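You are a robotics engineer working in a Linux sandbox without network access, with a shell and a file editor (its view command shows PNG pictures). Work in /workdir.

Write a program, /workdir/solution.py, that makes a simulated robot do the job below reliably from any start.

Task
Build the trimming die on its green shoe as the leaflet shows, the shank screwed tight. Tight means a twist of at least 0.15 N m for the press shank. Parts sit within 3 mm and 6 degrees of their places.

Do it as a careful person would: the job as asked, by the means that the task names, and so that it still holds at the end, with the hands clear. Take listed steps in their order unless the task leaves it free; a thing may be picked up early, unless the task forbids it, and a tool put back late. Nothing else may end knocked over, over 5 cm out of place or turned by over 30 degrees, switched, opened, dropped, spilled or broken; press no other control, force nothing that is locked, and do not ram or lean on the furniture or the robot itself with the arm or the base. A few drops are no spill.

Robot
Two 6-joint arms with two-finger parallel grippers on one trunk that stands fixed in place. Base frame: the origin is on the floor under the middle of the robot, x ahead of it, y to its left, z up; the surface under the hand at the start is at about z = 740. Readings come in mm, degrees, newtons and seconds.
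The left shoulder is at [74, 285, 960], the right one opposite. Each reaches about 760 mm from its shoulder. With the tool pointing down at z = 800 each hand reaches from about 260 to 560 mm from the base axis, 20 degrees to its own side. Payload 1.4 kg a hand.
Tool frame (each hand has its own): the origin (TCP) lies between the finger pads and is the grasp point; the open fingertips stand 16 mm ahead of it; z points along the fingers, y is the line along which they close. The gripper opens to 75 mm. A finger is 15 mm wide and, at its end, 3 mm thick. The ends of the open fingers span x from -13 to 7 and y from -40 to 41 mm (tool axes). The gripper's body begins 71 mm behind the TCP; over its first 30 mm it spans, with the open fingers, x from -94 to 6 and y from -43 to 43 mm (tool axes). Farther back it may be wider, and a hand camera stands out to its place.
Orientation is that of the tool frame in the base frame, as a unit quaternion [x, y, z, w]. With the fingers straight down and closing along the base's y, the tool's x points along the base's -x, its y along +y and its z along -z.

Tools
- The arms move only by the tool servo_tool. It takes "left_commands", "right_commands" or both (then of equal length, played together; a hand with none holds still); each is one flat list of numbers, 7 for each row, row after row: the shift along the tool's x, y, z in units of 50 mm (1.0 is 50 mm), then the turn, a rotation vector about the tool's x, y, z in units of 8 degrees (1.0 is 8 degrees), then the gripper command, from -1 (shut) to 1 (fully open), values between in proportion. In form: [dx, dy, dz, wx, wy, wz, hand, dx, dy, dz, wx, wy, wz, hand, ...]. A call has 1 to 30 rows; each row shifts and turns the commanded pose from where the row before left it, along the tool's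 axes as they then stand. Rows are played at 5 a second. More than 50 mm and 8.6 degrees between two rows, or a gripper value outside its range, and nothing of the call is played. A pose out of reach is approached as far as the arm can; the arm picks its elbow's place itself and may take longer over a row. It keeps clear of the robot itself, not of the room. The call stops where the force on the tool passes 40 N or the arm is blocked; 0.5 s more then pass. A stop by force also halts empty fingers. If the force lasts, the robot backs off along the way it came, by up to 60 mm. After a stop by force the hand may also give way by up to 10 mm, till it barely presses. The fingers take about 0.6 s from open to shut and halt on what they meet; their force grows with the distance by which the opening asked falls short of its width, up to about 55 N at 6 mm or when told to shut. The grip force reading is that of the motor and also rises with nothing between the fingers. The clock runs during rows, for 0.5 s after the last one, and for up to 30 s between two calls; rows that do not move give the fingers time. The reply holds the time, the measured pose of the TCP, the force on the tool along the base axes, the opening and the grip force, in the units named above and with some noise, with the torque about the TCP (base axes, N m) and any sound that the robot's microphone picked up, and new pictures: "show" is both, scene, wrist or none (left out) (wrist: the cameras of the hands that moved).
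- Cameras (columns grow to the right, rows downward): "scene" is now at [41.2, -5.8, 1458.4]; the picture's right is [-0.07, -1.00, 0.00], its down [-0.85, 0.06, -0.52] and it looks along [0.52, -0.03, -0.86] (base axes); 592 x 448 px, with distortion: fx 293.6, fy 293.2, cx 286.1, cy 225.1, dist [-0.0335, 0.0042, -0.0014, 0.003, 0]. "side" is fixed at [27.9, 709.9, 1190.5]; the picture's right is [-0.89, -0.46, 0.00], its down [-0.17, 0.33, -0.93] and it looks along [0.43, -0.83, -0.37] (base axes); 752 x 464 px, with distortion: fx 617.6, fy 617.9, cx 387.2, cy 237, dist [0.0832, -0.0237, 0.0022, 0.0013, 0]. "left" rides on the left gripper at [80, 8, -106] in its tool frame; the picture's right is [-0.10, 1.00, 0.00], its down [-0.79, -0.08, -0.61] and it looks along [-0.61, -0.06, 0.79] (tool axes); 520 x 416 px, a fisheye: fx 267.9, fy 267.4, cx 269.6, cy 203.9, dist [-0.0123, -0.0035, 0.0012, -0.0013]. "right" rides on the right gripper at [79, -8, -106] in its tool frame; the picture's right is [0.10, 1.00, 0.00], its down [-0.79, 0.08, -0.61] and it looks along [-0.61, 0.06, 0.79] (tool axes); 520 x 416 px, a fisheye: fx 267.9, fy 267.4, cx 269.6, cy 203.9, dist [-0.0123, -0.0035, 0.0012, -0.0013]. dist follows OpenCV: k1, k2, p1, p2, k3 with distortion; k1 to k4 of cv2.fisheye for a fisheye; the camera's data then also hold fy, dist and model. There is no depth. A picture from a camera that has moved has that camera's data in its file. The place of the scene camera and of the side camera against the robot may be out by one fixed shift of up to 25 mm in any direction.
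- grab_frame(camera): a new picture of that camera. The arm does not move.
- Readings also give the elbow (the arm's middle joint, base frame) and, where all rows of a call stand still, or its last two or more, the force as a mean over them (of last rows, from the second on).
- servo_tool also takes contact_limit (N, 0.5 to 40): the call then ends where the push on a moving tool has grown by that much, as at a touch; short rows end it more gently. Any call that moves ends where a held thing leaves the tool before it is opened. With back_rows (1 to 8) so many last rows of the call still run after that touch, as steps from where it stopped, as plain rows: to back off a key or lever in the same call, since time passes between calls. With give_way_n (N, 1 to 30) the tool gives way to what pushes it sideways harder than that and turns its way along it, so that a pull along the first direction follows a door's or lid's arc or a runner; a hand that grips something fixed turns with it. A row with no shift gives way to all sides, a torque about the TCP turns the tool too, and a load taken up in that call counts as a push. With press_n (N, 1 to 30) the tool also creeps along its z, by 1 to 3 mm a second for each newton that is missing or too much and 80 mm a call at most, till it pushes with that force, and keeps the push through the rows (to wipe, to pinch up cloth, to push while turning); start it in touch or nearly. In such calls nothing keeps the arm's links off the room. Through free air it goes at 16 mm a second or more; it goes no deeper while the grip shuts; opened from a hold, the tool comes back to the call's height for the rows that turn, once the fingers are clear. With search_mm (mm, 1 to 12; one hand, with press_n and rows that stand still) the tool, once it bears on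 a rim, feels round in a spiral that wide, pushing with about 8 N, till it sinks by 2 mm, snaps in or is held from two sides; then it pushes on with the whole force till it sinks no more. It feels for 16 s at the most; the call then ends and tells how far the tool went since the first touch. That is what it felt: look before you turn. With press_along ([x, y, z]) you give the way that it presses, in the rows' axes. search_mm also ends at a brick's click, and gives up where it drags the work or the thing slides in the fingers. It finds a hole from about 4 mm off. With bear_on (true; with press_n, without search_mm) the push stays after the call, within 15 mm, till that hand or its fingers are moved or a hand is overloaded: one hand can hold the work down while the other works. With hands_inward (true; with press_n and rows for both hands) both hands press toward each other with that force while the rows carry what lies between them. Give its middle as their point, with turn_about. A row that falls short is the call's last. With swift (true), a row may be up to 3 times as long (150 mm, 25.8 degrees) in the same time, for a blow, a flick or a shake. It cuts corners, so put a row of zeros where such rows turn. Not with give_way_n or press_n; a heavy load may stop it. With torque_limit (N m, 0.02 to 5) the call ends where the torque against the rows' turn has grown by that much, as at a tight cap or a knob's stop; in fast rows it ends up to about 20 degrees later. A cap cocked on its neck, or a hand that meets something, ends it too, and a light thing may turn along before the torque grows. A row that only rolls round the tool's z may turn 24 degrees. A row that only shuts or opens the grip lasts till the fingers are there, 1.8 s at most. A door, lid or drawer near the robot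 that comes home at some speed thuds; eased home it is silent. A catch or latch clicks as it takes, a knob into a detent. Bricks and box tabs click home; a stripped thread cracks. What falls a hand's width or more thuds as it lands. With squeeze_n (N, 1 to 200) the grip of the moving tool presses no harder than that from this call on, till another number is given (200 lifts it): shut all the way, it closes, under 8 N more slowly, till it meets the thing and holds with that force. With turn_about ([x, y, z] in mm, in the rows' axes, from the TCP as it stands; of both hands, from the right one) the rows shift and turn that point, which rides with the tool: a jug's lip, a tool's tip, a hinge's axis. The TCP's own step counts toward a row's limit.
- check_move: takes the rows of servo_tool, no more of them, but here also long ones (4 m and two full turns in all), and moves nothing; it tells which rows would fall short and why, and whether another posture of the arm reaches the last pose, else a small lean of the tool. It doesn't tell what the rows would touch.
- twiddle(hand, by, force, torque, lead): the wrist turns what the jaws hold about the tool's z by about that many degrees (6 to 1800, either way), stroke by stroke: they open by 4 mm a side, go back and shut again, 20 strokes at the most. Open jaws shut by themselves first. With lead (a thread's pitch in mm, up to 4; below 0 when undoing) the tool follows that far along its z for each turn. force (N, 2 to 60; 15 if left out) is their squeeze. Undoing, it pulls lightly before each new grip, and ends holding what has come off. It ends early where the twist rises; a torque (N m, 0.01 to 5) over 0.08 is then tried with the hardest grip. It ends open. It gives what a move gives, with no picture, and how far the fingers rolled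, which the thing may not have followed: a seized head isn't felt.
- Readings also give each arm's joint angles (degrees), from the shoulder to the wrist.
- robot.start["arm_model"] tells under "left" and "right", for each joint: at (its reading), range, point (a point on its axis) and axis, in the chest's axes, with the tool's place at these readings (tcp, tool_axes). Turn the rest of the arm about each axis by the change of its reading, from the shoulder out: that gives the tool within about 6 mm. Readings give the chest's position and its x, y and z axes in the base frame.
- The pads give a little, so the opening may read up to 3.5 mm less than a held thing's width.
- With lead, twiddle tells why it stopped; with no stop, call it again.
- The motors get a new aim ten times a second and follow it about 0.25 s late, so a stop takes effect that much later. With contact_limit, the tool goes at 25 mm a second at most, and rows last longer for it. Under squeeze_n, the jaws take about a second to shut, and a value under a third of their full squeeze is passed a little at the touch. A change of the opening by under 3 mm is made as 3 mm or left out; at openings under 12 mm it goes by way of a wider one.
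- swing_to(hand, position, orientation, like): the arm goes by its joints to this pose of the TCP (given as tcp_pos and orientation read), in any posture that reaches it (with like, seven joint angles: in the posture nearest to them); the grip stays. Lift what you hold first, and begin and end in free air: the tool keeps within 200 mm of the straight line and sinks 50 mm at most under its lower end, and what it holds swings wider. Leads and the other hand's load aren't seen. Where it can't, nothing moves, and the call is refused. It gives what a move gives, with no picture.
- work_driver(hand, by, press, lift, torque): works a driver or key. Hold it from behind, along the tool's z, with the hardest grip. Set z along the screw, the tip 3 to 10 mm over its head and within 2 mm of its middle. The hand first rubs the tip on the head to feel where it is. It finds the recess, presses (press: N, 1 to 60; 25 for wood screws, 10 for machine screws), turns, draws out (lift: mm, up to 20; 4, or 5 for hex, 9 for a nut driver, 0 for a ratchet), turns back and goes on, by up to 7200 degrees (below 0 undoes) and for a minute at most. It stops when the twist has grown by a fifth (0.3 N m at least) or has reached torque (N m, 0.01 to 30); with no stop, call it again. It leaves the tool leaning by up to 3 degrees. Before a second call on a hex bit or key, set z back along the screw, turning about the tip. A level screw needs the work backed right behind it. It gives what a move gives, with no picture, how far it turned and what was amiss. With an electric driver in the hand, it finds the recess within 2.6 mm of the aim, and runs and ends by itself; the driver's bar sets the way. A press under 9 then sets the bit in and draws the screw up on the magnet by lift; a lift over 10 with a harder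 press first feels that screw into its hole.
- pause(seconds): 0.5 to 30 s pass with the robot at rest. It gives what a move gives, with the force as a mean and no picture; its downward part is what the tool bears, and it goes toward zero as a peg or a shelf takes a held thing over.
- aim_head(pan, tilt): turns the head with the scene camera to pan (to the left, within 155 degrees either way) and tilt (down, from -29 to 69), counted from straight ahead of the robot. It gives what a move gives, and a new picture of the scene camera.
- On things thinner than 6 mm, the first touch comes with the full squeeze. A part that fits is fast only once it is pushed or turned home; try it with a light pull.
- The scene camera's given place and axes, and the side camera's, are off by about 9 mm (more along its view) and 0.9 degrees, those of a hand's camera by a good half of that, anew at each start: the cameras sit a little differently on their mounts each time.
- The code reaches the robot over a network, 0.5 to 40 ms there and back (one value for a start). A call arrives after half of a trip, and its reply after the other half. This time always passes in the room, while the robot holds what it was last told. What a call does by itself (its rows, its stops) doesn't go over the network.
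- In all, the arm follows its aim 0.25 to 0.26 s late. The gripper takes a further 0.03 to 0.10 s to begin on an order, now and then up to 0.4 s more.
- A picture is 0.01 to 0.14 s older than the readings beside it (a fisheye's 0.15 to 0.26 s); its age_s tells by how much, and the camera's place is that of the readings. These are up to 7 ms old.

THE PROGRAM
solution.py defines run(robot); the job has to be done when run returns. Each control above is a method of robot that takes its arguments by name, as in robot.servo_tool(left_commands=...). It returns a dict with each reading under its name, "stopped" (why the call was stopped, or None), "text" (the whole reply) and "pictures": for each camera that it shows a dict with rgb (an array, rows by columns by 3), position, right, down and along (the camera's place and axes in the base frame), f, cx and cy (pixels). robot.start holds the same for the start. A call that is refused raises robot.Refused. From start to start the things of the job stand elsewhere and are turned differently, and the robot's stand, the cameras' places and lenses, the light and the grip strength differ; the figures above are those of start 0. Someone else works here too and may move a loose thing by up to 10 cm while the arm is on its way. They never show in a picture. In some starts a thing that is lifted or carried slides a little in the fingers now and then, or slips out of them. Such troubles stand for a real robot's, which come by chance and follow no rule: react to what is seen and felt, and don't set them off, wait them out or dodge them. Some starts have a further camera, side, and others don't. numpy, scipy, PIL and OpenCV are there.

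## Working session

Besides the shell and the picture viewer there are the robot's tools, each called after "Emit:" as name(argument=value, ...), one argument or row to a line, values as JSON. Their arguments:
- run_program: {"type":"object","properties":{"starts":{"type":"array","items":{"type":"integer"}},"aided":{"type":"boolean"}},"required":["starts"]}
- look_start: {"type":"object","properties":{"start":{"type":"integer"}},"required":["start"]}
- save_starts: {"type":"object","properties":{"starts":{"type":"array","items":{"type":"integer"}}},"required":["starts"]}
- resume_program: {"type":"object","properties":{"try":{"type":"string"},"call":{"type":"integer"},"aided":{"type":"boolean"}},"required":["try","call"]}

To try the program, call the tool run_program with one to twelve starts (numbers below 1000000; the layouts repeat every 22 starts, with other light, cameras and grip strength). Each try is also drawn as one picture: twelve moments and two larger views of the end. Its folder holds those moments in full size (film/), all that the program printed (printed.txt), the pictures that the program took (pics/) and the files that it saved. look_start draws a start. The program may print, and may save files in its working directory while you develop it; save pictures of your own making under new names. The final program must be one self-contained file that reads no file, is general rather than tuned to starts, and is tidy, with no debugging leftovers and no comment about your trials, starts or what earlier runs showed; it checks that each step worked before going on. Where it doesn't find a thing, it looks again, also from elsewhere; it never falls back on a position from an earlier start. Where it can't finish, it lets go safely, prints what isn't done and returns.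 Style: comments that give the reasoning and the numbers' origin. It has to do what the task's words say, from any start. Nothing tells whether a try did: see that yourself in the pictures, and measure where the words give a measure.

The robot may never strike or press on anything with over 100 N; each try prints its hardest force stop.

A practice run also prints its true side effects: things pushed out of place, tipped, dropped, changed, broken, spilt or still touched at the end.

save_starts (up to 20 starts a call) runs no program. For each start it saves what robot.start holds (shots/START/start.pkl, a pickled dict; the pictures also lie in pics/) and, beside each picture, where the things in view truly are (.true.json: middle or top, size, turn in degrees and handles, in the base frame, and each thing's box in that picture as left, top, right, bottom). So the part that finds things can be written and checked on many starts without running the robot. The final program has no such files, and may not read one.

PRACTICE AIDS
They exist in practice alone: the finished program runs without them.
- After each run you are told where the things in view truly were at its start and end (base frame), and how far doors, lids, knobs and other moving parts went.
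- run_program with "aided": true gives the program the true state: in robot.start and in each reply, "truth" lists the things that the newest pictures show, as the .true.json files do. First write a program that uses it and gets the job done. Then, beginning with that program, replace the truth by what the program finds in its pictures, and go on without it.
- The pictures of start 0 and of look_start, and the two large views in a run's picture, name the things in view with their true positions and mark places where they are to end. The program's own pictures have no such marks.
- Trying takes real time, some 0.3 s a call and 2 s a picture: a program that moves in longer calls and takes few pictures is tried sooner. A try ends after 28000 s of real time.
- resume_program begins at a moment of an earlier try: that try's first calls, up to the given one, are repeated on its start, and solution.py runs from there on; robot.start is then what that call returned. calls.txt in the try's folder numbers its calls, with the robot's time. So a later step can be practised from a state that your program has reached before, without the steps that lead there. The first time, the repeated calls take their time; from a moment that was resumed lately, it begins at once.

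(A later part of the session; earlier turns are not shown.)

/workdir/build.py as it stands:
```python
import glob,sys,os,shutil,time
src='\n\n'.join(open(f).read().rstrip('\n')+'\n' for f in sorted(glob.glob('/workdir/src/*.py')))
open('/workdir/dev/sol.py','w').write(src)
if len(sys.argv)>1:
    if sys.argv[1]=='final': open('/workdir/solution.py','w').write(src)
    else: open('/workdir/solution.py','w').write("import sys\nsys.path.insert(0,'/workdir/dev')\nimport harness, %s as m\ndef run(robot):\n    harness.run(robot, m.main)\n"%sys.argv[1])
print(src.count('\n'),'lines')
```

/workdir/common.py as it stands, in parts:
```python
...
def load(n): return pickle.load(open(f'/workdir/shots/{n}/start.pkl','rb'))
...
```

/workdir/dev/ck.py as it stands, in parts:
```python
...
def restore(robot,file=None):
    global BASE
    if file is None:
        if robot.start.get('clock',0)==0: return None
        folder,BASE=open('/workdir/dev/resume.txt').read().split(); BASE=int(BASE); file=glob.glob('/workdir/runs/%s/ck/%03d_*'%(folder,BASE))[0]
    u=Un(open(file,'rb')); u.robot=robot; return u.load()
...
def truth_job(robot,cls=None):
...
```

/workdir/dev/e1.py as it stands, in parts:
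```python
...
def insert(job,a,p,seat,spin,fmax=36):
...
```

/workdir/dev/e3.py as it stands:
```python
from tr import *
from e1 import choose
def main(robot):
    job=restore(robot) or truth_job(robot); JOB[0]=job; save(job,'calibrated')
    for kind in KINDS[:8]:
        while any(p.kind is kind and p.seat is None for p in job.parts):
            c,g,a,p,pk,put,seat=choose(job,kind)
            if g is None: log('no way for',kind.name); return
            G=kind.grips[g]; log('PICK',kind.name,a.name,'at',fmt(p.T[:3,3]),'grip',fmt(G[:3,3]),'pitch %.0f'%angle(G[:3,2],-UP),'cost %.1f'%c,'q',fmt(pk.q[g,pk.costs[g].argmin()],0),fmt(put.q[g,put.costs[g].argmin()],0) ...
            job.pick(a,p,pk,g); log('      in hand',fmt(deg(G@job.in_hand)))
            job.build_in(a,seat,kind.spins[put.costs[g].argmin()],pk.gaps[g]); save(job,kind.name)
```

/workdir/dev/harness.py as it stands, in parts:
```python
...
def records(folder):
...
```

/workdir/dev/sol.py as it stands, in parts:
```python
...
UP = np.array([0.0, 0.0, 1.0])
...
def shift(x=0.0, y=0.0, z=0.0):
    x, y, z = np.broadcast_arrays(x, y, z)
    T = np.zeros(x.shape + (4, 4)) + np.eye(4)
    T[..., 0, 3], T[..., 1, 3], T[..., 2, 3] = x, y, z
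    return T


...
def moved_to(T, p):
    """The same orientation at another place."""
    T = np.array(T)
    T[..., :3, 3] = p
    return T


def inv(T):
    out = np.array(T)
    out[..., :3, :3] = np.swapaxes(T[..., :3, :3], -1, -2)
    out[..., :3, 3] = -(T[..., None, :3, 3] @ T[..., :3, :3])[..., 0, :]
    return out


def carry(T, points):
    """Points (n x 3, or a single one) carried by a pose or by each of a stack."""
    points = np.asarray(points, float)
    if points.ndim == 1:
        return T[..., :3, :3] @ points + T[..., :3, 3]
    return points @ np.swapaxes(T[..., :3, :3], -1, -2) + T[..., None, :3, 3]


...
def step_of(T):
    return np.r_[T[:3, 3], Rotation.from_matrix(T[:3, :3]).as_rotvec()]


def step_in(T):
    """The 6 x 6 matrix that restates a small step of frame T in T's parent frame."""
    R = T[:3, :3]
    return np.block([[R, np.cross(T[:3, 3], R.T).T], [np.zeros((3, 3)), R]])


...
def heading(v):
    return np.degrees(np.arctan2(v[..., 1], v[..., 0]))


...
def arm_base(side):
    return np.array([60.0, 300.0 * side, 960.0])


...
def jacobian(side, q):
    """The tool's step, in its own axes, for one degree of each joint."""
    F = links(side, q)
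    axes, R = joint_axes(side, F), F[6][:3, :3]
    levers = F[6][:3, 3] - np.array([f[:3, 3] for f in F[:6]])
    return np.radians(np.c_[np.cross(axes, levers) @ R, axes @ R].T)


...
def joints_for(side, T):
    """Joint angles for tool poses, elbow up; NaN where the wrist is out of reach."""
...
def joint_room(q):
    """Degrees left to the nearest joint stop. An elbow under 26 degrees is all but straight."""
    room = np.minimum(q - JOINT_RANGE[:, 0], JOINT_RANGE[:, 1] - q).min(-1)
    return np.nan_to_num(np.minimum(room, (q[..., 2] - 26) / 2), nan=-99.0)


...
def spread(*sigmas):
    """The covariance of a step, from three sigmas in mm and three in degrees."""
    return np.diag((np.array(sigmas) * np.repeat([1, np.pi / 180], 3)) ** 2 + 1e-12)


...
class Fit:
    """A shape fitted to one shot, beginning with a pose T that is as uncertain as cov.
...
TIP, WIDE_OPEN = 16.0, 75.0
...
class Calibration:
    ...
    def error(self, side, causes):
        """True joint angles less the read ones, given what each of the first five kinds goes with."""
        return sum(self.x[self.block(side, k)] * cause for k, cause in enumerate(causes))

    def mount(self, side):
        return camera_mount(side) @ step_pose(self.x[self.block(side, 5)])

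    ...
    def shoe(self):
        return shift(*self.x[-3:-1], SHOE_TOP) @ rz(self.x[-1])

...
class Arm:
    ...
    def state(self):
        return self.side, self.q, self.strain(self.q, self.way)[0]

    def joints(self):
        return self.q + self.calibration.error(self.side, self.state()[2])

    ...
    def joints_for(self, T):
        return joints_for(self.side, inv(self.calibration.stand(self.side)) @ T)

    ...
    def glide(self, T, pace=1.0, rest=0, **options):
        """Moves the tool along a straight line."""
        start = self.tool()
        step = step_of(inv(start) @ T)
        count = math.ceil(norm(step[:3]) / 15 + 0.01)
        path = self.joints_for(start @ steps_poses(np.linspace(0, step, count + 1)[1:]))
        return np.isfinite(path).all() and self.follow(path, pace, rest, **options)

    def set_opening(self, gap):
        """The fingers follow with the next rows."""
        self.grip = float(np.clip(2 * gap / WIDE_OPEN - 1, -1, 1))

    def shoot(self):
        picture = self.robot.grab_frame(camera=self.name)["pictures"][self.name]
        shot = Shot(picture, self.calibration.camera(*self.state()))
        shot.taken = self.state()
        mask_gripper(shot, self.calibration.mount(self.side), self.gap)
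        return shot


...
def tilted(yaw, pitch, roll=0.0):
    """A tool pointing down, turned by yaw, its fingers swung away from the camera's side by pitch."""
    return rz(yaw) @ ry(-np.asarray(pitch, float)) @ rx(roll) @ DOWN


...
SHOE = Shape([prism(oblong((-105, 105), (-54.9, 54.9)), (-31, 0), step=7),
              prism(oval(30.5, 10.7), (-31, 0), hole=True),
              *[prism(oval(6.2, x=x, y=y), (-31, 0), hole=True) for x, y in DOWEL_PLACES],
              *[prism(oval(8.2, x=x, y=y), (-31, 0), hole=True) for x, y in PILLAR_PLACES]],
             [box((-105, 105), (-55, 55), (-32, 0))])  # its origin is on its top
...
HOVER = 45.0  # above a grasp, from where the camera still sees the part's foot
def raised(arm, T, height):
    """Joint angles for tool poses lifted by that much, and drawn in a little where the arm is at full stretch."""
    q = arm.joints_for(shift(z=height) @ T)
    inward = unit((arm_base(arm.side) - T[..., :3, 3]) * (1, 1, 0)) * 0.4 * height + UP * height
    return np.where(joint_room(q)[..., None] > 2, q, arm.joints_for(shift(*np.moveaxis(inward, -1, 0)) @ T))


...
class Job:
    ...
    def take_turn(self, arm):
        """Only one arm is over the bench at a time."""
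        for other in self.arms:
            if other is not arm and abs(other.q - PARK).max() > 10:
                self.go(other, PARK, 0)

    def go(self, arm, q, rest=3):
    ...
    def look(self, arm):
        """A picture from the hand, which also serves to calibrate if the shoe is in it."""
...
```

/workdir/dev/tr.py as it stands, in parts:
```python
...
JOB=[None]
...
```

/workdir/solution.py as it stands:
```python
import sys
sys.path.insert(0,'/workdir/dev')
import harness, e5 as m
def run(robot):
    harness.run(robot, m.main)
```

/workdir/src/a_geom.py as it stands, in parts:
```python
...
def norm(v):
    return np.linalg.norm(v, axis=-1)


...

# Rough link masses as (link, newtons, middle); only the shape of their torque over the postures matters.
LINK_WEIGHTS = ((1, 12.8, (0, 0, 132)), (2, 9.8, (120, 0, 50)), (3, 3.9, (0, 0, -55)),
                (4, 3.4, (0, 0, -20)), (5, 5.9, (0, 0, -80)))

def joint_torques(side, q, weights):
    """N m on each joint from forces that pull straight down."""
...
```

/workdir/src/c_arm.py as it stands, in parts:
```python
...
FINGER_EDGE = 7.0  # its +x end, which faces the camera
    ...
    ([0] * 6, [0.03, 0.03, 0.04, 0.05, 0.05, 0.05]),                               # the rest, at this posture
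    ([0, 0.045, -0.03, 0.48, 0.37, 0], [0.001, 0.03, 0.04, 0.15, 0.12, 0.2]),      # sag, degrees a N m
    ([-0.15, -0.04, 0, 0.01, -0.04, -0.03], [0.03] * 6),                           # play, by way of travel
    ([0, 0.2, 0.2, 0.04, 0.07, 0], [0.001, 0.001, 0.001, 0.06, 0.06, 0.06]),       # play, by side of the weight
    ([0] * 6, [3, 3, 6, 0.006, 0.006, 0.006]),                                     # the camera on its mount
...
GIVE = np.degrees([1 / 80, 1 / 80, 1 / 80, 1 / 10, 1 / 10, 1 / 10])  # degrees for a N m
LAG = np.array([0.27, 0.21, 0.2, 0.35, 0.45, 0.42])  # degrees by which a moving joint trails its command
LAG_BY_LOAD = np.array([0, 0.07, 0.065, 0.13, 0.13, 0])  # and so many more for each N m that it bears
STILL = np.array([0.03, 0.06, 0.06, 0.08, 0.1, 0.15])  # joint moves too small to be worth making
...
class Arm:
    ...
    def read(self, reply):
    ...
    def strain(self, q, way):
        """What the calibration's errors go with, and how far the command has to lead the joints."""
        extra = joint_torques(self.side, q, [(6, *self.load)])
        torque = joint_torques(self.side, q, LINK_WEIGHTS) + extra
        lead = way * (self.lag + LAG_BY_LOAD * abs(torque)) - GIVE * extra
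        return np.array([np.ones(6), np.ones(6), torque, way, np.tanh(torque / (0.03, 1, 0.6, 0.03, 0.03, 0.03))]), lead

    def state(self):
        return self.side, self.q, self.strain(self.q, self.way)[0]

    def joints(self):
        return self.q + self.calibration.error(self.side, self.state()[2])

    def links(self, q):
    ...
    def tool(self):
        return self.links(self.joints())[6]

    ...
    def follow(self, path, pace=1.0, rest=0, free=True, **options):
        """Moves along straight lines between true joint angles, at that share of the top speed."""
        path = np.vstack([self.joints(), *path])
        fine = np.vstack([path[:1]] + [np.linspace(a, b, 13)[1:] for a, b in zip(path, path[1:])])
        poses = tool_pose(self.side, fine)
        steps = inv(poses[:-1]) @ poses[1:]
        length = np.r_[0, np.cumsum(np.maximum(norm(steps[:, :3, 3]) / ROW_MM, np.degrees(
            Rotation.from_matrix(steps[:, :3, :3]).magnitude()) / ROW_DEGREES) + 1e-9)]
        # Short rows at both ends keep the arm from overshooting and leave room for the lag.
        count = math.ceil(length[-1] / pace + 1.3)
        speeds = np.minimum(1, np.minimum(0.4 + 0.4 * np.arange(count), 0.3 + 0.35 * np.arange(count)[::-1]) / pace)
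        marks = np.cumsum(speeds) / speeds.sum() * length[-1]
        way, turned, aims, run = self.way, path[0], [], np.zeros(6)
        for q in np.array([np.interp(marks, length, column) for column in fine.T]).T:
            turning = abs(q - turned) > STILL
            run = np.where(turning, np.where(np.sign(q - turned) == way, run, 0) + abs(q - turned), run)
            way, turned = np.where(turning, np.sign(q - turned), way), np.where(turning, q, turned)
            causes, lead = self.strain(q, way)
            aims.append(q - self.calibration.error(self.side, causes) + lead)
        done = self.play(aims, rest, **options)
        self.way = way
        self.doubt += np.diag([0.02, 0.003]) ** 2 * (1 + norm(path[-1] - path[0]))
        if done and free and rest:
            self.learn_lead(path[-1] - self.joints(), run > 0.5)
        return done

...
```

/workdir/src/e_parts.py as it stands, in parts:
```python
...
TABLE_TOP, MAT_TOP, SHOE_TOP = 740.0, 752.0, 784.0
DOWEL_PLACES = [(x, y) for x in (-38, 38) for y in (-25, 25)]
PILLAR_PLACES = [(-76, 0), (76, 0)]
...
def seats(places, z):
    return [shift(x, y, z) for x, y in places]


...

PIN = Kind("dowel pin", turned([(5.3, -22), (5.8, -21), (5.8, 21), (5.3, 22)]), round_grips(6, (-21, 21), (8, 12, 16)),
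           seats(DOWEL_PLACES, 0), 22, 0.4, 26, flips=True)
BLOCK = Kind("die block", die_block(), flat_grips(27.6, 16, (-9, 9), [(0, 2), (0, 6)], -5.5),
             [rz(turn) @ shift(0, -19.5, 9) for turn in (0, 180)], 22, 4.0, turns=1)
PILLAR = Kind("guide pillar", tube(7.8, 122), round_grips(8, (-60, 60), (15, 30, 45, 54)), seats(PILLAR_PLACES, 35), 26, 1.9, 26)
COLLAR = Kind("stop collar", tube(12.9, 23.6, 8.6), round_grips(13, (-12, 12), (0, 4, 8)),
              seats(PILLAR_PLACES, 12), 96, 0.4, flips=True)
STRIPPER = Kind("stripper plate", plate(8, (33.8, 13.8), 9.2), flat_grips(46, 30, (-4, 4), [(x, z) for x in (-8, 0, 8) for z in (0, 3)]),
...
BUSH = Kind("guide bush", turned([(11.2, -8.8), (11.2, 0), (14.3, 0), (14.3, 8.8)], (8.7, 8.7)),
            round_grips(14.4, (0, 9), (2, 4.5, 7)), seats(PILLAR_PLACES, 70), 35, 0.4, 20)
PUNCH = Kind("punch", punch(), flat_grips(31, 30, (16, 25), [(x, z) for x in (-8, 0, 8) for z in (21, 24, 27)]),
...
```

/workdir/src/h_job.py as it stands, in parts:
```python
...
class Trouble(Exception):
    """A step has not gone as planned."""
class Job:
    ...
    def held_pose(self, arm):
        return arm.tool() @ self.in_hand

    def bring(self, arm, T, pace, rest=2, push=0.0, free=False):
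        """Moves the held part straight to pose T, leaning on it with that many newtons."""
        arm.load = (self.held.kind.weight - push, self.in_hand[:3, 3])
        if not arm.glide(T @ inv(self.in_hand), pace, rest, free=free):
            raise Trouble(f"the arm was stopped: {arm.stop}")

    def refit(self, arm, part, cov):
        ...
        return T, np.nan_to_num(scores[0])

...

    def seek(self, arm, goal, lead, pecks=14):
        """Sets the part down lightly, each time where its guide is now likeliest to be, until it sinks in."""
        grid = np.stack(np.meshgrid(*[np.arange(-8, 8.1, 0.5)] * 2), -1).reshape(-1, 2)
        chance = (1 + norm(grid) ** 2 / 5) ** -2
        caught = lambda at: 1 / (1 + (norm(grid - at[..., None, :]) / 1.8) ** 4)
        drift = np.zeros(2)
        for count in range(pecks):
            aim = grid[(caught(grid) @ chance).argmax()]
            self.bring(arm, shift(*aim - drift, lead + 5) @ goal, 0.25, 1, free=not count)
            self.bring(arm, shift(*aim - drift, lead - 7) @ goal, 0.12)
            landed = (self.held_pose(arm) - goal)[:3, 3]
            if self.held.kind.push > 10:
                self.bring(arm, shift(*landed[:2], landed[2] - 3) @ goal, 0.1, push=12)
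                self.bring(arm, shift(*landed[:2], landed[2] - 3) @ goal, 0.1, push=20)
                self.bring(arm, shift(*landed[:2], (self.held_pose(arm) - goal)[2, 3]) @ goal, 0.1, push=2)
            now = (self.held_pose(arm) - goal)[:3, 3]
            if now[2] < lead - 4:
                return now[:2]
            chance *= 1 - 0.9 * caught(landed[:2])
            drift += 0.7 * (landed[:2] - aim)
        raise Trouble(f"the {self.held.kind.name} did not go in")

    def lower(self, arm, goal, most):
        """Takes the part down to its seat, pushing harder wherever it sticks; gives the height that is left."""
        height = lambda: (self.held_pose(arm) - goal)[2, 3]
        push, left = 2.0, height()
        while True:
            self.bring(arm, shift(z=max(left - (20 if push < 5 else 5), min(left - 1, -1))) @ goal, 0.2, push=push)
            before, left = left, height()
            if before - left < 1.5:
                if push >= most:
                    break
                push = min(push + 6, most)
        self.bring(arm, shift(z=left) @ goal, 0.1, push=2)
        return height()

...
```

```bash
cd /workdir
cat > dev/e5.py <<'E'
from tr import *
def main(robot):
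    job=restore(robot) or truth_job(robot); JOB[0]=job; S=job.calibration.shoe(); out=[]
    for a in job.arms:
      for xy,pitch in (((58,0),25),((-58,0),45)):
        top=carry(S,(*xy,0)); job.take_turn(a); a.set_opening(4); R=tilted(heading(top-arm_base(a.side)),pitch)
        at=lambda z:moved_to(R,top+UP*z)@shift(z=-TIP)
        if not joint_room(a.joints_for(at(25)))>1: continue
        job.go(a,a.joints_for(at(25))); job.look(a); a.glide(at(2),.15,2); job.look(a)
        for F in (3,8,12,15,18,21,24,27,30,33,27,21,15,8,3):
            a.load=(-F,TIP*UP)
            if not a.glide(at(0),.1,3,free=False): break
            sh=a.shoot(); f=Fit(sh,SHOE,S,spread(3,3,3,1,1,1)); true=S@inv(f.T)@sh.T
            J=step_in(inv(job.calibration.mount(a.side)))@jacobian(a.side,a.joints()); W=np.diag([1,1,1,200,200,200])
            d=np.linalg.lstsq(W@J[:,1:4],W@step_of(inv(sh.T)@true),rcond=None)[0]
            side,q,causes=a.state(); err=job.calibration.error(side,causes)
            out.append(dict(side=side,F=F,q=q,aim=a.aim.copy(),torque=causes[2],err=err[1:4]+d,score=f.score,tip=carry(true@inv(job.calibration.mount(side)),TIP*UP)-top,xy=xy))
        a.load=(0,TIP*UP); a.glide(at(25),.2,2)
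    pickle.dump(out,open('flex.pkl','wb'))
E
python3 build.py e5
```

```text
1312 lines
```

Emit:
run_program(
  starts=[10,13],
)

```text
start 10: the program ran to its end; ended at 177 s after 115 calls; force stops 0; side effects: none; picture: runs/017_start10/film.png
truly, at the start (base frame, mm): die shoe middle [480.0, 80.0, 768.0], turned -90.0 degrees; dowel pin middle [592.0, -160.0, 762.0], turned -161.0 degrees; dowel pin middle [508.0, -71.0, 774.0], turned -16.0 degrees; dowel pin middle [620.0, -192.0, 762.0], turned 76.0 degrees; dowel pin middle [330.0, -54.0, 774.0], turned -26.0 degrees; die block middle [308.0, 370.0, 761.0], turned 167.0 degrees; guide pillar middle [546.0, -135.0, 819.0], turned -90.0 degrees; stop collar middle [417.0, -66.0, 764.0], turned -27.0 degrees; die spring middle [426.0, -245.0, 766.0], turned 11.0 degrees; guide bush middle [362.0, -318.0, 761.0], turned -55.0 degrees; die block middle [379.0, 149.0, 761.0], turned -100.0 degrees; guide pillar middle [546.0, -235.0, 819.0], turned -90.0 degrees; stop collar middle [348.0, -249.0, 764.0], turned -179.0 degrees; die spring middle [459.0, -319.0, 766.0], turned 89.0 degrees; guide bush middle [279.0, 158.0, 749.0], turned 139.0 degrees; stripper plate middle [435.0, 340.0, 764.0], turned -90.0 degrees
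truly, at the end (base frame, mm): die shoe middle [480.0, 80.0, 768.0], turned -90.0 degrees; dowel pin middle [592.0, -160.0, 762.0], turned -161.0 degrees; dowel pin middle [508.0, -71.0, 774.0], turned -16.0 degrees; dowel pin middle [620.0, -192.0, 762.0], turned 76.0 degrees; dowel pin middle [330.0, -54.0, 774.0], turned -26.0 degrees; die block middle [308.0, 370.0, 761.0], turned 167.0 degrees; guide pillar middle [546.0, -135.0, 819.0], turned -90.0 degrees; stop collar middle [417.0, -66.0, 764.0], turned -27.0 degrees; die spring middle [426.0, -245.0, 766.0], turned 11.0 degrees; guide bush middle [362.0, -318.0, 761.0], turned -55.0 degrees; die block middle [379.0, 149.0, 761.0], turned -100.0 degrees; guide pillar middle [546.0, -235.0, 819.0], turned -90.0 degrees; stop collar middle [348.0, -249.0, 764.0], turned -179.0 degrees; die spring middle [459.0, -319.0, 766.0], turned 89.0 degrees; guide bush middle [279.0, 158.0, 749.0], turned 139.0 degrees; stripper plate middle [435.0, 340.0, 764.0], turned -90.0 degrees
calls 115 clock 177.3 cpu 4

start 13: the program ran to its end; ended at 214 s after 153 calls; force stops 0; side effects: none; picture: runs/017_start13/film.png
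truly, at the start (base frame, mm): die shoe middle [480.0, 30.0, 768.0], turned -90.0 degrees; dowel pin middle [386.0, -122.0, 774.0], turned 107.0 degrees; dowel pin middle [277.0, -265.0, 762.0], turned -36.0 degrees; dowel pin middle [272.0, -343.0, 762.0], turned 178.0 degrees; dowel pin middle [394.0, 11.0, 774.0], turned 74.0 degrees; die block middle [316.0, 392.0, 761.0], turned -95.0 degrees; guide pillar middle [546.0, -185.0, 819.0], turned -90.0 degrees; stop collar middle [273.0, -308.0, 752.0], turned 78.0 degrees; die spring middle [352.0, -71.0, 766.0], turned -12.0 degrees; guide bush middle [310.0, 0.0, 761.0], turned -16.0 degrees; die block middle [310.0, 229.0, 761.0], turned -29.0 degrees; guide pillar middle [546.0, -285.0, 819.0], turned -90.0 degrees; stop collar middle [443.0, -274.0, 764.0], turned -144.0 degrees; die spring middle [337.0, -391.0, 754.0], turned 35.0 degrees; guide bush middle [430.0, -345.0, 761.0], turned -105.0 degrees; stripper plate middle [435.0, 290.0, 764.0], turned -90.0 degrees
truly, at the end (base frame, mm): die shoe middle [480.0, 30.0, 768.0], turned -90.0 degrees; dowel pin middle [386.0, -122.0, 774.0], turned 107.0 degrees; dowel pin middle [277.0, -265.0, 762.0], turned -36.0 degrees; dowel pin middle [272.0, -343.0, 762.0], turned 178.0 degrees; dowel pin middle [394.0, 11.0, 774.0], turned 74.0 degrees; die block middle [316.0, 392.0, 761.0], turned -95.0 degrees; guide pillar middle [546.0, -185.0, 819.0], turned -90.0 degrees; stop collar middle [273.0, -308.0, 752.0], turned 78.0 degrees; die spring middle [352.0, -71.0, 766.0], turned -12.0 degrees; guide bush middle [310.0, 0.0, 761.0], turned -16.0 degrees; die block middle [310.0, 229.0, 761.0], turned -29.0 degrees; guide pillar middle [546.0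, -285.0, 819.0], turned -90.0 degrees; stop collar middle [443.0, -274.0, 764.0], turned -144.0 degrees; die spring middle [337.0, -391.0, 754.0], turned 35.0 degrees; guide bush middle [430.0, -345.0, 761.0], turned -105.0 degrees; stripper plate middle [435.0, 290.0, 764.0], turned -90.0 degrees
calls 153 clock 213.7 cpu 5
```

```bash
cd /workdir && python3 - <<'E'
import pickle,glob,numpy as np,itertools
np.set_printoptions(precision=2,suppress=True,linewidth=200)
for f in sorted(glob.glob('runs/017*/flex.pkl')):
    D=pickle.load(open(f,'rb'))
    for k,g in itertools.groupby(D,lambda d:(d['side'],d['xy'])):
        g=list(g); print(f[5:17],k,'q',g[0]['q'].round(),'tq',g[0]['torque'][1:4],g[-6]['torque'][1:4],'sc %.2f'%g[0]['score'])
        print('  F ',' '.join('%5d'%d['F'] for d in g))
        for j in range(3): print('  e%d'%(j+2),' '.join('%5.2f'%(d['err'][j]-g[0]['err'][j]) for d in g))
        print('  z ',' '.join('%5.1f'%d['tip'][2] for d in g)); print('  x ',' '.join('%5.1f'%d['tip'][0] for d in g))
E
```

```text
017_start10/ (1, (58, 0)) q [ 22.  35. 102.  17.  92.   2.] tq [7.71 3.71 0.41] [-4.98 -4.42 -1.49] sc 0.75
  F      3     8    12    15    18    21    24    27    30    33    27    21    15     8     3
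  e2  0.00 -0.06 -0.10 -0.18 -0.20 -0.31 -0.53 -0.93 -0.96 -1.03 -0.90 -0.27 -0.22 -0.06 -0.03
  e3  0.00 -0.06 -0.07 -0.07 -0.23 -0.40 -0.54 -0.47 -0.58 -0.51 -0.48 -0.18 -0.04 -0.01  0.08
  e4  0.00 -0.04 -0.14 -0.45 -0.53 -0.61 -0.60 -0.67 -0.62 -0.74 -0.69 -0.65 -0.32 -0.11 -0.09
  z    3.7   3.6   3.7   3.7   3.7   3.7   3.6   3.6   3.6   3.7   3.6   3.7   3.7   3.7   3.6
  x    2.6   2.5   2.4   2.3   2.3   2.2   2.2   2.2   2.2   2.1   2.2   2.1   2.1   2.1   2.2
017_start10/ (1, (-58, 0)) q [ 35.  35. 113. -15.  92.   2.] tq [7.45 3.44 0.58] [ 5.03  1.77 -0.19] sc 0.66
  F      3     8    12    15    18    21    24
  e2  0.00 -0.12 -0.29 -0.19 -0.27 -0.75 -1.01
  e3  0.00 -0.00  0.20 -0.26 -0.50 -0.39 -0.42
  e4  0.00 -0.22 -0.80 -0.68 -0.69 -0.93 -1.03
  z    5.0   5.0   5.1   4.9   4.9   5.0   5.0
  x    2.0   2.7   3.3   4.1   3.7   3.5   4.6
017_start10/ (-1, (-58, 0)) q [ 39.  40. 103. -10.  93.  -1.] tq [8.15 3.63 0.58] [8.15 3.63 0.58] sc 0.67
  F      3     8    12    15    18    21
  e2  0.00 -0.06 -0.14 -0.16 -0.15 -0.69
  e3  0.00 -0.03 -0.01 -0.16 -0.47 -0.47
  e4  0.00 -0.27 -0.74 -0.85 -0.95 -1.10
  z    5.6   5.6   5.6   5.6   5.6   5.5
  x    3.2   5.6   5.9   5.5   7.0   7.3
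017_start13/ (1, (58, 0)) q [28. 37. 99. 16. 90. -1.] tq [7.95 3.8  0.44] [-5.37 -4.78 -1.79] sc 0.69
  F      3     8    12    15    18    21    24    27    30    33    27    21    15     8     3
  e2  0.00 -0.16 -0.27 -0.38 -0.47 -0.56 -0.86 -1.41 -1.42 -1.45 -1.26 -0.56 -0.32 -0.19 -0.04
  e3  0.00  0.03  0.03  0.01 -0.01 -0.29 -0.34 -0.27 -0.31 -0.34 -0.39 -0.28  0.00  0.06  0.06
  e4  0.00 -0.11 -0.31 -0.39 -0.51 -0.67 -0.56 -0.60 -0.61 -0.64 -0.52 -0.54 -0.32 -0.10 -0.04
  z    3.9   3.9   3.9   3.9   3.9   3.8   3.8   3.8   3.8   3.7   3.8   3.8   3.8   3.9   4.0
  x   -0.3  -0.3  -0.4  -0.5  -0.5  -0.5  -0.6  -0.6  -0.6  -0.6  -0.7  -0.6  -0.6  -0.7  -0.7
017_start13/ (1, (-58, 0)) q [ 40.  39. 106. -15.  91.  -0.] tq [7.95 3.61 0.6 ] [ 5.36  1.82 -0.23] sc 0.59
  F      3     8    12    15    18    21    24
  e2  0.00 -0.07 -0.38 -0.33 -0.49 -1.14 -1.53
  e3  0.00 -0.23  0.08 -0.27 -0.48  0.12 -0.03
  e4  0.00 -0.09 -0.63 -0.50 -0.62 -1.17 -1.02
  z    5.1   5.0   5.1   5.0   5.0   5.1   5.2
  x    3.1   3.7   5.1   5.6   4.6   6.8   6.5
017_start13/ (-1, (58, 0)) q [43. 66. 46. 46. 91. -1.] tq [10.56  4.21  0.39] [-5.61 -4.74 -1.07] sc 0.74
  F      3     8    12    15    18    21    24    27    30    33    27    21    15     8     3
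  e2  0.00 -0.05  0.13  0.11  0.03  0.20 -0.36 -0.36 -0.40 -0.42 -0.36  0.17  0.12  0.05  0.11
  e3  0.00 -0.01 -0.50 -0.59 -0.69 -1.29 -1.39 -1.47 -1.59 -1.65 -1.56 -1.25 -0.61 -0.25 -0.09
  e4  0.00 -0.13  0.04 -0.06 -0.38 -0.26 -0.34 -0.37 -0.40 -0.43 -0.31 -0.33 -0.01 -0.00  0.08
  z    3.6   3.5   3.5   3.5   3.6   3.5   3.5   3.4   3.5   3.5   3.5   3.5   3.5   3.5   3.6
  x    0.5   0.5   0.4   0.4   0.4   0.4   0.4   0.4   0.4   0.3   0.4   0.4   0.4   0.4   0.3
017_start13/ (-1, (-58, 0)) q [ 33.  37. 111. -11.  91.  -1.] tq [7.63 3.46 0.56] [ 5.2   1.82 -0.17] sc 0.61
  F      3     8    12    15    18    21    24
  e2  0.00 -0.11 -0.14 -0.06 -0.11 -0.71 -0.73
  e3  0.00  0.04  0.03 -0.35 -0.48 -0.51 -0.49
  e4  0.00 -0.35 -0.82 -0.87 -1.01 -1.06 -1.35
  z    5.0   5.1   5.1   5.0   5.0   5.1   5.1
  x    4.1   4.8   4.8   5.4   5.9   6.1   5.6
```

```bash
cd /workdir && grep -h -B1 STOP runs/017*/log.txt | cut -c1-260; python3 - <<'E'
import sys; sys.path[:0]=['/workdir/dev']
from harness import *
L=records('runs/017_start10')
for i,(n,k,r) in enumerate(L):
    if r.get('stopped') or any('out of reach' in key for key in r): print(i,r['text'][:900]); break
E
```

```text
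     91   142 l          at [-51.0 6.8 13.7] miss [0.7 -2.6 2.4 -0.6 0.2 0.3] load -24 F [-0 -0 26] gap 5.0 
     94   146 l          at [-56.6 -3.5 29.0] miss [-4.8 -12.9 17.7 -3.5 2.1 0.5] load -27 F [-1 1 2] gap 5.0 STOP stopped in row 6 (left hand): the arm was blocked (hand on something outside); the commanded pose is now the measured one
--
    111   172 r          at [-60.7 4.4 16.0] miss [4.2 -4.5 4.7 -1.2 -0.7 -0.0] load -21 F [0 0 22] gap 3.2 
    114   176 r          at [-58.4 -6.0 30.8] miss [6.5 -14.9 19.5 -4.2 -2.8 -0.6] load -24 F [-2 -2 2] gap 3.2 STOP stopped in row 7 (right hand): the arm was blocked (hand on something outside); the commanded pose is now the measured one
--
     92   142 l          at [-54.4 4.1 15.1] miss [-3.3 -4.8 3.8 -1.3 0.8 0.1] load -24 F [1 -1 25] gap 3.7 
     95   146 l          at [-59.1 -10.1 34.1] miss [-8.1 -19.0 22.7 -5.4 3.3 0.7] load -27 F [-3 3 2] gap 3.7 STOP stopped in row 7 (left hand): the arm was blocked (hand on something outside); the commanded pose is now the measured one
--
    149   208 r          at [-62.8 5.6 16.3] miss [1.4 -3.9 5.0 -1.1 -0.4 -0.1] load -24 F [0 1 25] gap 4.7 
    152   212 r          at [-56.4 -2.5 30.3] miss [7.8 -12.0 19.0 -3.9 -2.4 -0.2] load -27 F [-2 -2 2] gap 4.7 STOP stopped in row 7 (right hand): the arm was blocked (hand on something outside); the commanded pose is now the measured one
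93 clock: 144.2
left_tcp_pos: [477.5, 21.8, 806.2]
left_orientation: [0.246, 0.878, -0.112, 0.395]
left_ft_force: [-1.2, 1.1, 1.3]
left_mean force: [-0.76, 1.86, 27.03]
left_torque: [0.03, -0.02, 0.01]
left_finger_gap: 5.0
left_finger_force: 0.1
left_joint angles: [34.1, 35.1, 0.0, 113.3, -16.9, 92.0, 2.0]
left_elbow: [202.0, 203.8, 1176.0]
right_tcp_pos: [202.9, -561.4, 1059.9]
right_orientation: [0.482, 0.866, -0.089, 0.096]
right_ft_force: [0.6, 0.6, -0.5]
right_mean force: [-0.84, 2.12, -2.36]
right_torque: [0.05, 0.0, 0.03]
right_finger_gap: 74.9
right_finger_force: 0.1
right_joint angles: [-59.3, 4.4, 0.0, 80.8, 80.1, 93.2, -1.6]
right_elbow: [81.1, -335.0, 1222.9]
left joints allow a turn about the tool's z of: [120.0, -120.0]
chest position: [-0.0, 0.1, 959.9]
chest axes: [[1.0, 0.0001, 0.0001], [-0.0001, 1.0, 0.0], [-0.0001, 0.0, 1.0]]
head pan, tilt: [1.5, 60.5]
stops so far: 1
st
```

```bash
cd /workdir && python3 - <<'E'
def sub(f,*pairs):
    s=open(f).read()
    for a,b in pairs:
        assert a in s,(f,a)
        s=s.replace(a,b)
    open(f,'w').write(s)
open('dev/ed.py','w').write('''def sub(f,*pairs):
    f='/workdir/'+f; s=open(f).read()
    for a,b in pairs:
        assert s.count(a)==1,(f,s.count(a),a)
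        s=s.replace(a,b)
    open(f,'w').write(s)
def between(f,a,b,new):
    """replace from a up to (not including) b; b=None: to the end"""
    f='/workdir/'+f; s=open(f).read(); assert s.count(a)==1,(f,s.count(a),a); i=s.index(a); j=len(s) if b is None else s.index(b,i+1)
    open(f,'w').write(s[:i]+new+s[j:])
''')
sub('src/a_geom.py',("(5, 5.9, (0, 0, -80))","(5, 11.5, (0, 0, -80))"),("# Rough link masses as (link, newtons, middle); only the shape of their torque over the postures matters.","# The links' weights as (link, newtons, middle), from the pushes at which each joint's play flips."))
sub('src/c_arm.py',("([0, 0.045, -0.03, 0.48, 0.37, 0], [0.001, 0.03, 0.04, 0.15, 0.12, 0.2]),  ","([0, 0.035, 0, 0.26, 0.2, 0], [0.001, 0.025, 0.035, 0.08, 0.07, 0.1]),     "),
 ("[0, 0.2, 0.2, 0.04, 0.07, 0], [0.001, 0.001, 0.001, 0.06, 0.06, 0.06]),  ","[0, 0.27, 0.17, 0.08, 0.08, 0], [0.001, 0.001, 0.001, 0.05, 0.05, 0.06]),"),
 ("LAG_BY_LOAD = np.array([0, 0.07, 0.065, 0.13, 0.13, 0])","LAG_BY_LOAD = np.array([0, 0.055, 0.05, 0.07, 0.07, 0])"),
 ("LAG = np.array(","FLEX = np.array([0, 0.04, 0.03, 0.26, 0.2, 0.2])  # and so many more in the gears, which the motors cannot read\nLAG = np.array("),
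 ('''        torque = joint_torques(self.side, q, LINK_WEIGHTS) + extra
        lead = way * (self.lag + LAG_BY_LOAD * abs(torque)) - GIVE * extra
        return np.array([np.ones(6), np.ones(6), torque, way, np.tanh(torque / (0.03, 1, 0.6, 0.03, 0.03, 0.03))]), lead

    def state(self):
        return self.side, self.q, self.strain(self.q, self.way)[0]

    def joints(self):
        return self.q + self.calibration.error(self.side, self.state()[2])
''','''        own = joint_torques(self.side, q, LINK_WEIGHTS)
        lead = way * (self.lag + LAG_BY_LOAD * abs(own + extra)) - GIVE * extra
        leaning = np.tanh((own + extra) / (1, 0.8, 0.5, 0.1, 0.06, 0.03))
        return np.array([np.ones(6), np.ones(6), own, way, leaning]), FLEX * extra, lead

    def state(self):
        causes, flex, _ = self.strain(self.q, self.way)
        return self.side, self.q + flex, causes

    def joints(self):
        side, q, causes = self.state()
        return q + self.calibration.error(side, causes)
'''),('go with, and how far','go with, how far a load bends the gears, and how far'),
 ('''            causes, lead = self.strain(q, way)
            aims.append(q - self.calibration.error(self.side, causes) + lead)''','''            causes, flex, lead = self.strain(q, way)
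            aims.append(q - self.calibration.error(self.side, causes) - flex + lead)'''))
sub('src/e_parts.py',("seats(DOWEL_PLACES, 0), 22, 0.4, 26,","seats(DOWEL_PLACES, -6), 28, 0.4, 18,"),("(0, 180)], 22, 4.0","(0, 180)], 16, 4.0"),("seats(PILLAR_PLACES, 35), 26, 1.9, 26","seats(PILLAR_PLACES, 33), 28, 1.9, 14"),
 ("12), 96,","12), 94,"),("72, 4.0","70, 4.0"),("64, 0.2","62, 0.2"),("36, 4.0","34, 4.0"),("70), 35, 0.4, 20","70), 33, 0.4, 14"),("(8, 12, 16))","(12, 15, 18))"))
import sys; sys.path.insert(0,'dev'); from ed import between
between('src/h_job.py','    def seek(','    def lower(','''    def seek(self, arm, goal, pecks=14):
        """Sets the part down lightly, each time where its guide is now likeliest to be, until it sinks in."""
        kind = self.held.kind
        off = lambda: (self.held_pose(arm) - goal)[:3, 3]
        grid = np.stack(np.meshgrid(*[np.arange(-8, 8.1, 0.5)] * 2), -1).reshape(-1, 2)
        chance = (1 + norm(grid) ** 2 / 5) ** -2
        caught = lambda at: 1 / (1 + (norm(grid - at[..., None, :]) / 1.8) ** 4)
        drift = np.zeros(2)
        for count in range(pecks):
            aim = grid[(caught(grid) @ chance).argmax()]
            at = lambda z: shift(*aim - drift, kind.lead + z) @ goal
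            self.bring(arm, at(8), 0.25, 1, free=not count)
            # A command far below the surface would make the part skid; a push that is fed forward does not.
            self.bring(arm, at(-1), 0.1, 1)
            landed = off()[:2]
            for push in (3.0, 11.0) if kind.round else (3.0,):
                self.bring(arm, at(-2), 0.1, push=push)
                if off()[2] < kind.lead - 4.5:
                    return off()[:2] / 4 + landed / 4
            chance *= 1 - 0.9 * caught((landed + off()[:2]) / 2)
            drift += 0.6 * (landed - aim)
        raise Trouble(f"the {kind.name} did not go in")

''')
between('src/h_job.py','    def lower(',None,'''    def lower(self, arm, goal):
        """Takes the part down to its seat, pushing harder wherever it sticks; gives the height that is left."""
        height = lambda: (self.held_pose(arm) - goal)[2, 3]
        push, left, most = 1.0, height(), self.held.kind.push
        while True:
            self.bring(arm, shift(z=max(left - (22 if push < 5 else 6), min(left - 1, -1))) @ goal, 0.2, push=push)
            before, left = left, height()
            if before - left < 2:
                if push >= most:
                    break
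                push = min(push + 6, most)
        self.bring(arm, shift(z=left) @ goal, 0.1, push=1)
        return height()

    def release(self, arm, gap, rise):
        part = self.held
        part.T, self.held = self.held_pose(arm), None
        arm.set_opening(gap)
        arm.load = (0.0, np.zeros(3))
        arm.glide(arm.tool(), 0.2, 4, free=False)
        arm.glide(shift(z=rise) @ arm.tool(), 0.4, 3)

    def press_home(self, arm, part):
        """Presses on top of a tight part with the fingertips, which cannot wedge it as a grip can."""
        top = carry(self.calibration.shoe() @ part.seat, part.kind.corners[:, 2].max() * UP)
        edge = np.array([FINGER_EDGE - 2, 0, TIP - 1])
        tools = moved_to(tilted(heading(top - arm_base(arm.side)), np.arange(12, 50, 2)), top) @ shift(*-edge)
        T = tools[np.argmax(joint_room(arm.joints_for(shift(z=30) @ tools)) > 4)]
        height = lambda: (arm.tool() - T)[2, 3]
        arm.set_opening(3)
        self.go(arm, arm.joints_for(shift(z=30) @ T))
        self.look(arm)
        arm.glide(shift(z=part.T[2, 3] - SHOE_TOP - part.seat[2, 3]) @ T, 0.1, 1, free=False)
        for push in (4, 10, 16, 21, 25, 29, 33):
            before = np.inf
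            while before - height() > 2:
                before, arm.load = height(), (-push, edge)
                arm.glide(shift(z=max(before - 2, -2)) @ T, 0.1, 2, free=False)
            if height() < 1 and push > 20:
                break
        arm.load = (-2.0, edge)
        arm.glide(shift(z=height()) @ T, 0.1, 2, free=False)
        left, arm.load = height(), (0.0, np.zeros(3))
        arm.glide(shift(z=30) @ T, 0.3, 3)
        return left

    def build_in(self, arm, seat, spin, gap):
        part, kind = self.held, self.held.kind
        goal = lambda: self.calibration.shoe() @ seat @ spin
        self.go(arm, raised(arm, shift(z=kind.lead + 8) @ goal() @ inv(self.in_hand), 14))
        self.refit(arm, part, spread(1, 1, 1, 1, 1, 1))
        off = self.seek(arm, goal())
        left = self.lower(arm, shift(*off) @ goal())
        self.release(arm, gap, max(HOVER, kind.lead + 10))
        part.seat, part.T = seat, shift(z=left) @ self.calibration.shoe() @ seat
        if left > 2 and kind is PIN:
            self.press_home(arm, part)
        self.refit(arm, part, spread(1, 1, 4, 1, 1, 1))
''')
E
cat > dev/show.py <<'E'
import sys,re
L=open(sys.argv[1]+'/log.txt').read().split('\n'); want=sys.argv[2] if len(sys.argv)>2 else None; on=False
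for l in L:
    if l.startswith('PICK'): on=bool(want and re.search(want,l))
    if want is None:
        if not l.startswith('   '): print(l[:110])
    elif on and ' go  ' not in l or not l.startswith((' ','PICK','==')):
        l=re.sub(r'^ +(\d+) +\d+ ',r'\1 ',l); l=re.sub(r' +',' ',l).replace('-0.0','0').replace('0.0','0').replace('-0 ','0 ').replace('fit refit','fit'); print(l[:150])
E
python3 build.py e3
```

```text
1343 lines
```

Emit:
run_program(
  starts=[1],
)

```text
start 1: the program ran to its end; ended at 582 s after 322 calls; force stops 0; side effects: none; picture: runs/018_start1/film.png
truly, at the start (base frame, mm): die shoe middle [529.0, -39.0, 768.0], turned 91.0 degrees; dowel pin middle [358.0, -352.0, 774.0], turned 149.0 degrees; dowel pin middle [589.0, -200.0, 774.0], turned -72.0 degrees; dowel pin middle [575.0, -443.0, 774.0], turned 74.0 degrees; dowel pin middle [350.0, -439.0, 774.0], turned 168.0 degrees; die block middle [328.0, 238.0, 761.0], turned 77.0 degrees; guide pillar middle [576.0, -288.0, 819.0], turned -88.0 degrees; stop collar middle [344.0, -396.0, 764.0], turned 174.0 degrees; die spring middle [311.0, -74.0, 754.0], turned 71.0 degrees; guide bush middle [340.0, -131.0, 761.0], turned 88.0 degrees; die block middle [321.0, 93.0, 761.0], turned 152.0 degrees; guide pillar middle [580.0, -388.0, 819.0], turned -88.0 degrees; stop collar middle [408.0, -227.0, 764.0], turned -58.0 degrees; die spring middle [440.0, -273.0, 766.0], turned 7.0 degrees; guide bush middle [322.0, -478.0, 749.0], turned -11.0 degrees; stripper plate middle [448.0, 183.0, 764.0], turned -88.0 degrees
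truly, at the end (base frame, mm): die shoe middle [530.0, -39.0, 768.0], turned 91.0 degrees; dowel pin middle [505.0, -78.0, 778.0], turned -135.0 degrees; dowel pin middle [555.0, -77.0, 780.0], turned 75.0 degrees; dowel pin middle [554.0, -1.0, 778.0], turned 45.0 degrees; dowel pin middle [504.0, -2.0, 778.0], turned -105.0 degrees; die block middle [510.0, -40.0, 793.0], turned -89.0 degrees; guide pillar middle [529.0, -116.0, 817.0], turned -89.0 degrees; stop collar middle [530.0, -115.0, 796.0], turned -176.0 degrees; die spring middle [311.0, -74.0, 754.0], turned 71.0 degrees; guide bush middle [340.0, -131.0, 761.0], turned 88.0 degrees; die block middle [549.0, -39.0, 793.0], turned 91.0 degrees; guide pillar middle [529.0, 37.0, 817.0], turned -28.0 degrees; stop collar middle [529.0, 37.0, 796.0], turned -105.0 degrees; die spring middle [530.0, -116.0, 830.0], turned 2.0 degrees; guide bush middle [322.0, -478.0, 749.0], turned -11.0 degrees; stripper plate middle [530.0, -40.0, 812.0], turned -90.0 degrees
Traceback (most recent call last):
  File "/workdir/dev/harness.py", line 54, in run
    try: main(r)
         ~~~~^^^
  File "/workdir/dev/e3.py", line 10, in main
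    job.pick(a,p,pk,g); log('      in hand',fmt(deg(G@job.in_hand)))
    ~~~~~~~~^^^^^^^^^^
  File "/workdir/dev/sol.py", line 1251, in pick
    self.go(arm, raised(arm, part.T @ grip, HOVER))
    ~~~~~~~^^^^^^^^^^^^^^^^^^^^^^^^^^^^^^^^^^^^^^^^
  File "/workdir/dev/sol.py", line 1192, in go
    raise Trouble(f"the arm was stopped: {arm.stop}")
sol.Trouble: the arm was stopped: out of reach

calls 322 clock 582.1 cpu 8
```

```bash
cd /workdir; python3 dev/show.py runs/018_start1 | grep -v "^  " | head -32; tail -22 runs/018_start1/log.txt | head -8 | cut -c1-200; python3 dev/show.py runs/018_start1 'stripper' | head -24
```

```text
== checkpoint 36 calibrated t=79
PICK dowel pin right at [358.0 -352.0 774.0] grip [0.0 0.0 26.0] pitch 0 cost 3.5 q [-1 23 121 35 90 -60] [33 
== checkpoint 75 dowel pin t=146
PICK dowel pin right at [350.0 -439.0 774.0] grip [0.8 0.0 26.0] pitch 6 cost 4.1 q [-14 26 120 37 96 -77] [41
== checkpoint 98 dowel pin t=184
PICK dowel pin right at [589.0 -200.0 774.0] grip [3.3 0.0 25.3] pitch 24 cost 4.7 q [23 64 56 56 113 -100] [1
== checkpoint 125 dowel pin t=231
PICK dowel pin right at [575.0 -443.0 774.0] grip [-7.1 0.0 27.7] pitch 36 cost 6.3 q [-22 64 51 60 54 -79] [3
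== checkpoint 149 dowel pin t=276
PICK die block left at [328.0 238.0 761.0] grip [-4.7 -5.5 12.5] pitch 36 cost 3.4 q [26 28 126 36 125 106] [3
== checkpoint 168 die block t=313
PICK die block right at [321.0 93.0 761.0] grip [-4.7 -5.5 12.5] pitch 36 cost 3.6 q [50 64 55 69 54 -105] [22
== checkpoint 194 die block t=359
PICK guide pillar right at [576.0 -288.0 819.0] grip [-2.0 0.0 48.5] pitch 30 cost 1.9 q [1 39 80 32 82 -14] [
== checkpoint 214 guide pillar t=391
PICK guide pillar right at [580.0 -388.0 819.0] grip [-3.0 0.0 32.7] pitch 48 cost 2.2 q [-8 32 106 -5 94 4] [
== checkpoint 234 guide pillar t=423
PICK stop collar right at [344.0 -396.0 764.0] grip [1.6 0.0 11.7] pitch 24 cost 2.2 q [-37 38 115 41 70 57] [
== checkpoint 255 stop collar t=461
PICK stop collar left at [408.0 -227.0 764.0] grip [-6.5 0.0 8.7] pitch 54 cost 3.1 q [62 65 67 -1 117 22] [19
== checkpoint 278 stop collar t=503
PICK stripper plate left at [448.0 183.0 764.0] grip [-0.0 -0.6 11.9] pitch 42 cost 6.9 q [6 38 109 22 49 -79]
== checkpoint 298 stripper plate t=534
PICK die spring right at [440.0 -273.0 766.0] grip [-2.0 0.0 11.5] pitch 30 cost 2.0 q [1 27 126 3 73 -32] [22
== checkpoint 319 die spring t=572
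PICK die spring left at [311.0 -74.0 754.0] grip [-4.0 0.0 10.9] pitch 30 cost 2.5 q [61 43 97 22 114 54] [29 
Traceback (most recent call last):
sol.Trouble: the arm was stopped: out of reach


    316   568 r lower    at [-75.5 -1.2 45.5] miss [0.4 -1.4 -0.1 -0.5 -0.1 0.2] load -1 F [1 1 1] gap 25.8 
    317   569 r release  at [-78.0 1.1 55.5] miss [-1.4 0.3 -0.4 0.1 0.2 -0.2] load 0 F [2 1 -1] gap 38.7 
    318   572 r release  at [-78.7 1.2 127.1] miss [-0.7 0.1 -0.4 -0.2 0.0 -0.0] load 0 F [0 0 -2] gap 38.7 
      fit refit ['die spring'] pic 36 shoe 0.72 103 True score [0.70] moved [1.5 -2.3 -2.5 1.1 0.1 -0.0] at [-74.5 -2.3 43.5]
== checkpoint 319 die spring t=572
PICK die spring left at [311.0 -74.0 754.0] grip [-4.0 0.0 10.9] pitch 30 cost 2.5 q [61 43 97 22 114 54] [29 47 73 30 90 0]
    320   576 r go       at [-523.7 319.2 277.7] miss [2.1 1.0 -2.1 0.1 -0.5 0.2] load 0 F [1 -1 -1] gap 38.7 
    322   582 l go       at [-28.9 215.7 28.0] miss [3.5 -6.6 2.1 -0.4 0.4 0.6] load 0 F [0 -0 0] gap 38.6 STOP out of reach
PICK stripper plate left at [448.0 183.0 764.0] grip [0 -0.6 11.9] pitch 42 cost 6.9 q [6 38 109 22 49 -79] [30 60 56 37 56 -53]
 fit ['stripper plate'] pic 31 shoe 0.57 103 True score [0.56] moved [1.8 0.3 0.8 -0.1 0.1 0] at [224.7 79.0 -19.2]
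281 l pick at [224.6 80.1 14.0] miss [-0.1 0.5 -0.8 0.2 0 -0.3] load 0 F [0 -1 1] gap 57.9 
282 l pick at [225.1 80.2 -7.7] miss [0.4 0.6 -0.5 0.5 -0.1 0] load 0 F [0 0 0] gap 57.9 
284 l pick at [225.2 81.4 23.4] miss [0.6 2.2 -2.4 0.5 -0.1 0] load 4 F [0 0 -6] gap 45.6 
 in hand [0.3 0 0.6 0 -0.1 0]
 fit ['stripper plate'] pic 32 shoe 0.43 13 False score [0.45] moved [-0.4 -0.1 0.5 -0.5 -0.1 0.5] at [-0.3 2.8 120.3]
287 l seek at [-0.1 1.0 105.5] miss [-0.1 1.0 -0.5 0.1 0 0.1] load 4 F [11 -6 -3] gap 45.6 
288 l seek at [-0.4 -0.5 97.5] miss [-0.4 -0.5 0.5 -0.4 0.2 -0.4] load 4 F [4 -1 -3] gap 45.6 
289 l seek at [3.9 1.9 84.3] miss [3.9 1.9 -11.7 1.0 -1.4 0.2] load 1 F [2 -1 -3] gap 45.6 
290 l lower at [2.7 0.3 60.6] miss [1.8 0 -1.7 0.2 -0.4 0.3] load 3 F [5 -3 -5] gap 45.6 
291 l lower at [2.0 0.7 35.0] miss [1.1 0.4 -3.6 0.6 -0.4 0.2] load 3 F [1 -1 -3] gap 45.6 
292 l lower at [1.1 -0.4 28.7] miss [0.2 -0.7 1.7 0.1 0 0.1] load 3 F [1 0 -2] gap 45.6 
293 l lower at [1.4 -0.9 29.1] miss [0.5 -1.2 2.1 0 0.1 0.2] load 3 F [2 -1 -4] gap 45.6 
294 l lower at [0.9 -0.3 28.9] miss [0.1 -0.6 1.9 0.1 0 0.2] load -2 F [-1 -1 4] gap 45.6 
295 l lower at [1.0 -0.5 29.1] miss [0.1 -0.9 0.2 -0.1 0.2 0] load 3 F [6 -3 -4] gap 45.6 
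296 l release at [-0.3 -2.5 44.9] miss [-1.2 -2.2 3.6 -0.9 0.3 -0.3] load 0 F [3 -2 -0] gap 57.6 
297 l release at [-0.9 -3.5 125.3] miss [-0.6 -1.0 0.4 -0.6 0.4 -0.5] load 0 F [-5 2 -1] gap 57.6 
 fit ['stripper plate'] pic 33 shoe 0.60 46 False score [0.60] moved [1.7 -0.1 0.5 0.1 0.7 -0.2] at [1.7 -0.1 28.5]
== checkpoint 298 stripper plate t=534
Traceback (most recent call last):
sol.Trouble: the arm was stopped: out of reach
```

```bash
cd /workdir && python3 - <<'E'
import sys; sys.path[:0]=['/workdir/dev']
from harness import *
L=records('runs/018_start1')
for i,(n,k,r) in enumerate(L):
    if r.get('stopped') or any('out of reach' in key for key in r): print(i,[l for l in r['text'].split('\n') if 'reach' in l or 'joint angles' in l or 'stop' in l or 'elbow' in l], len(k['left_commands'])//7)
E
```

```text
321 ['left_joint angles: [61.0, 37.2, 0.0, 95.1, 29.8, 116.8, 54.2]', 'left_elbow: [147.0, 142.9, 1169.9]', "left hand out of reach, approached as far as the arm can: row 21 (row 21: the arm would meet the robot's body; short by 6.0 mm and 0.0 degrees)", 'right_joint angles: [-60.1, 4.1, 0.0, 80.9, 78.0, 92.1, -4.8]', 'right_elbow: [79.1, -334.2, 1223.0]'] 24
```

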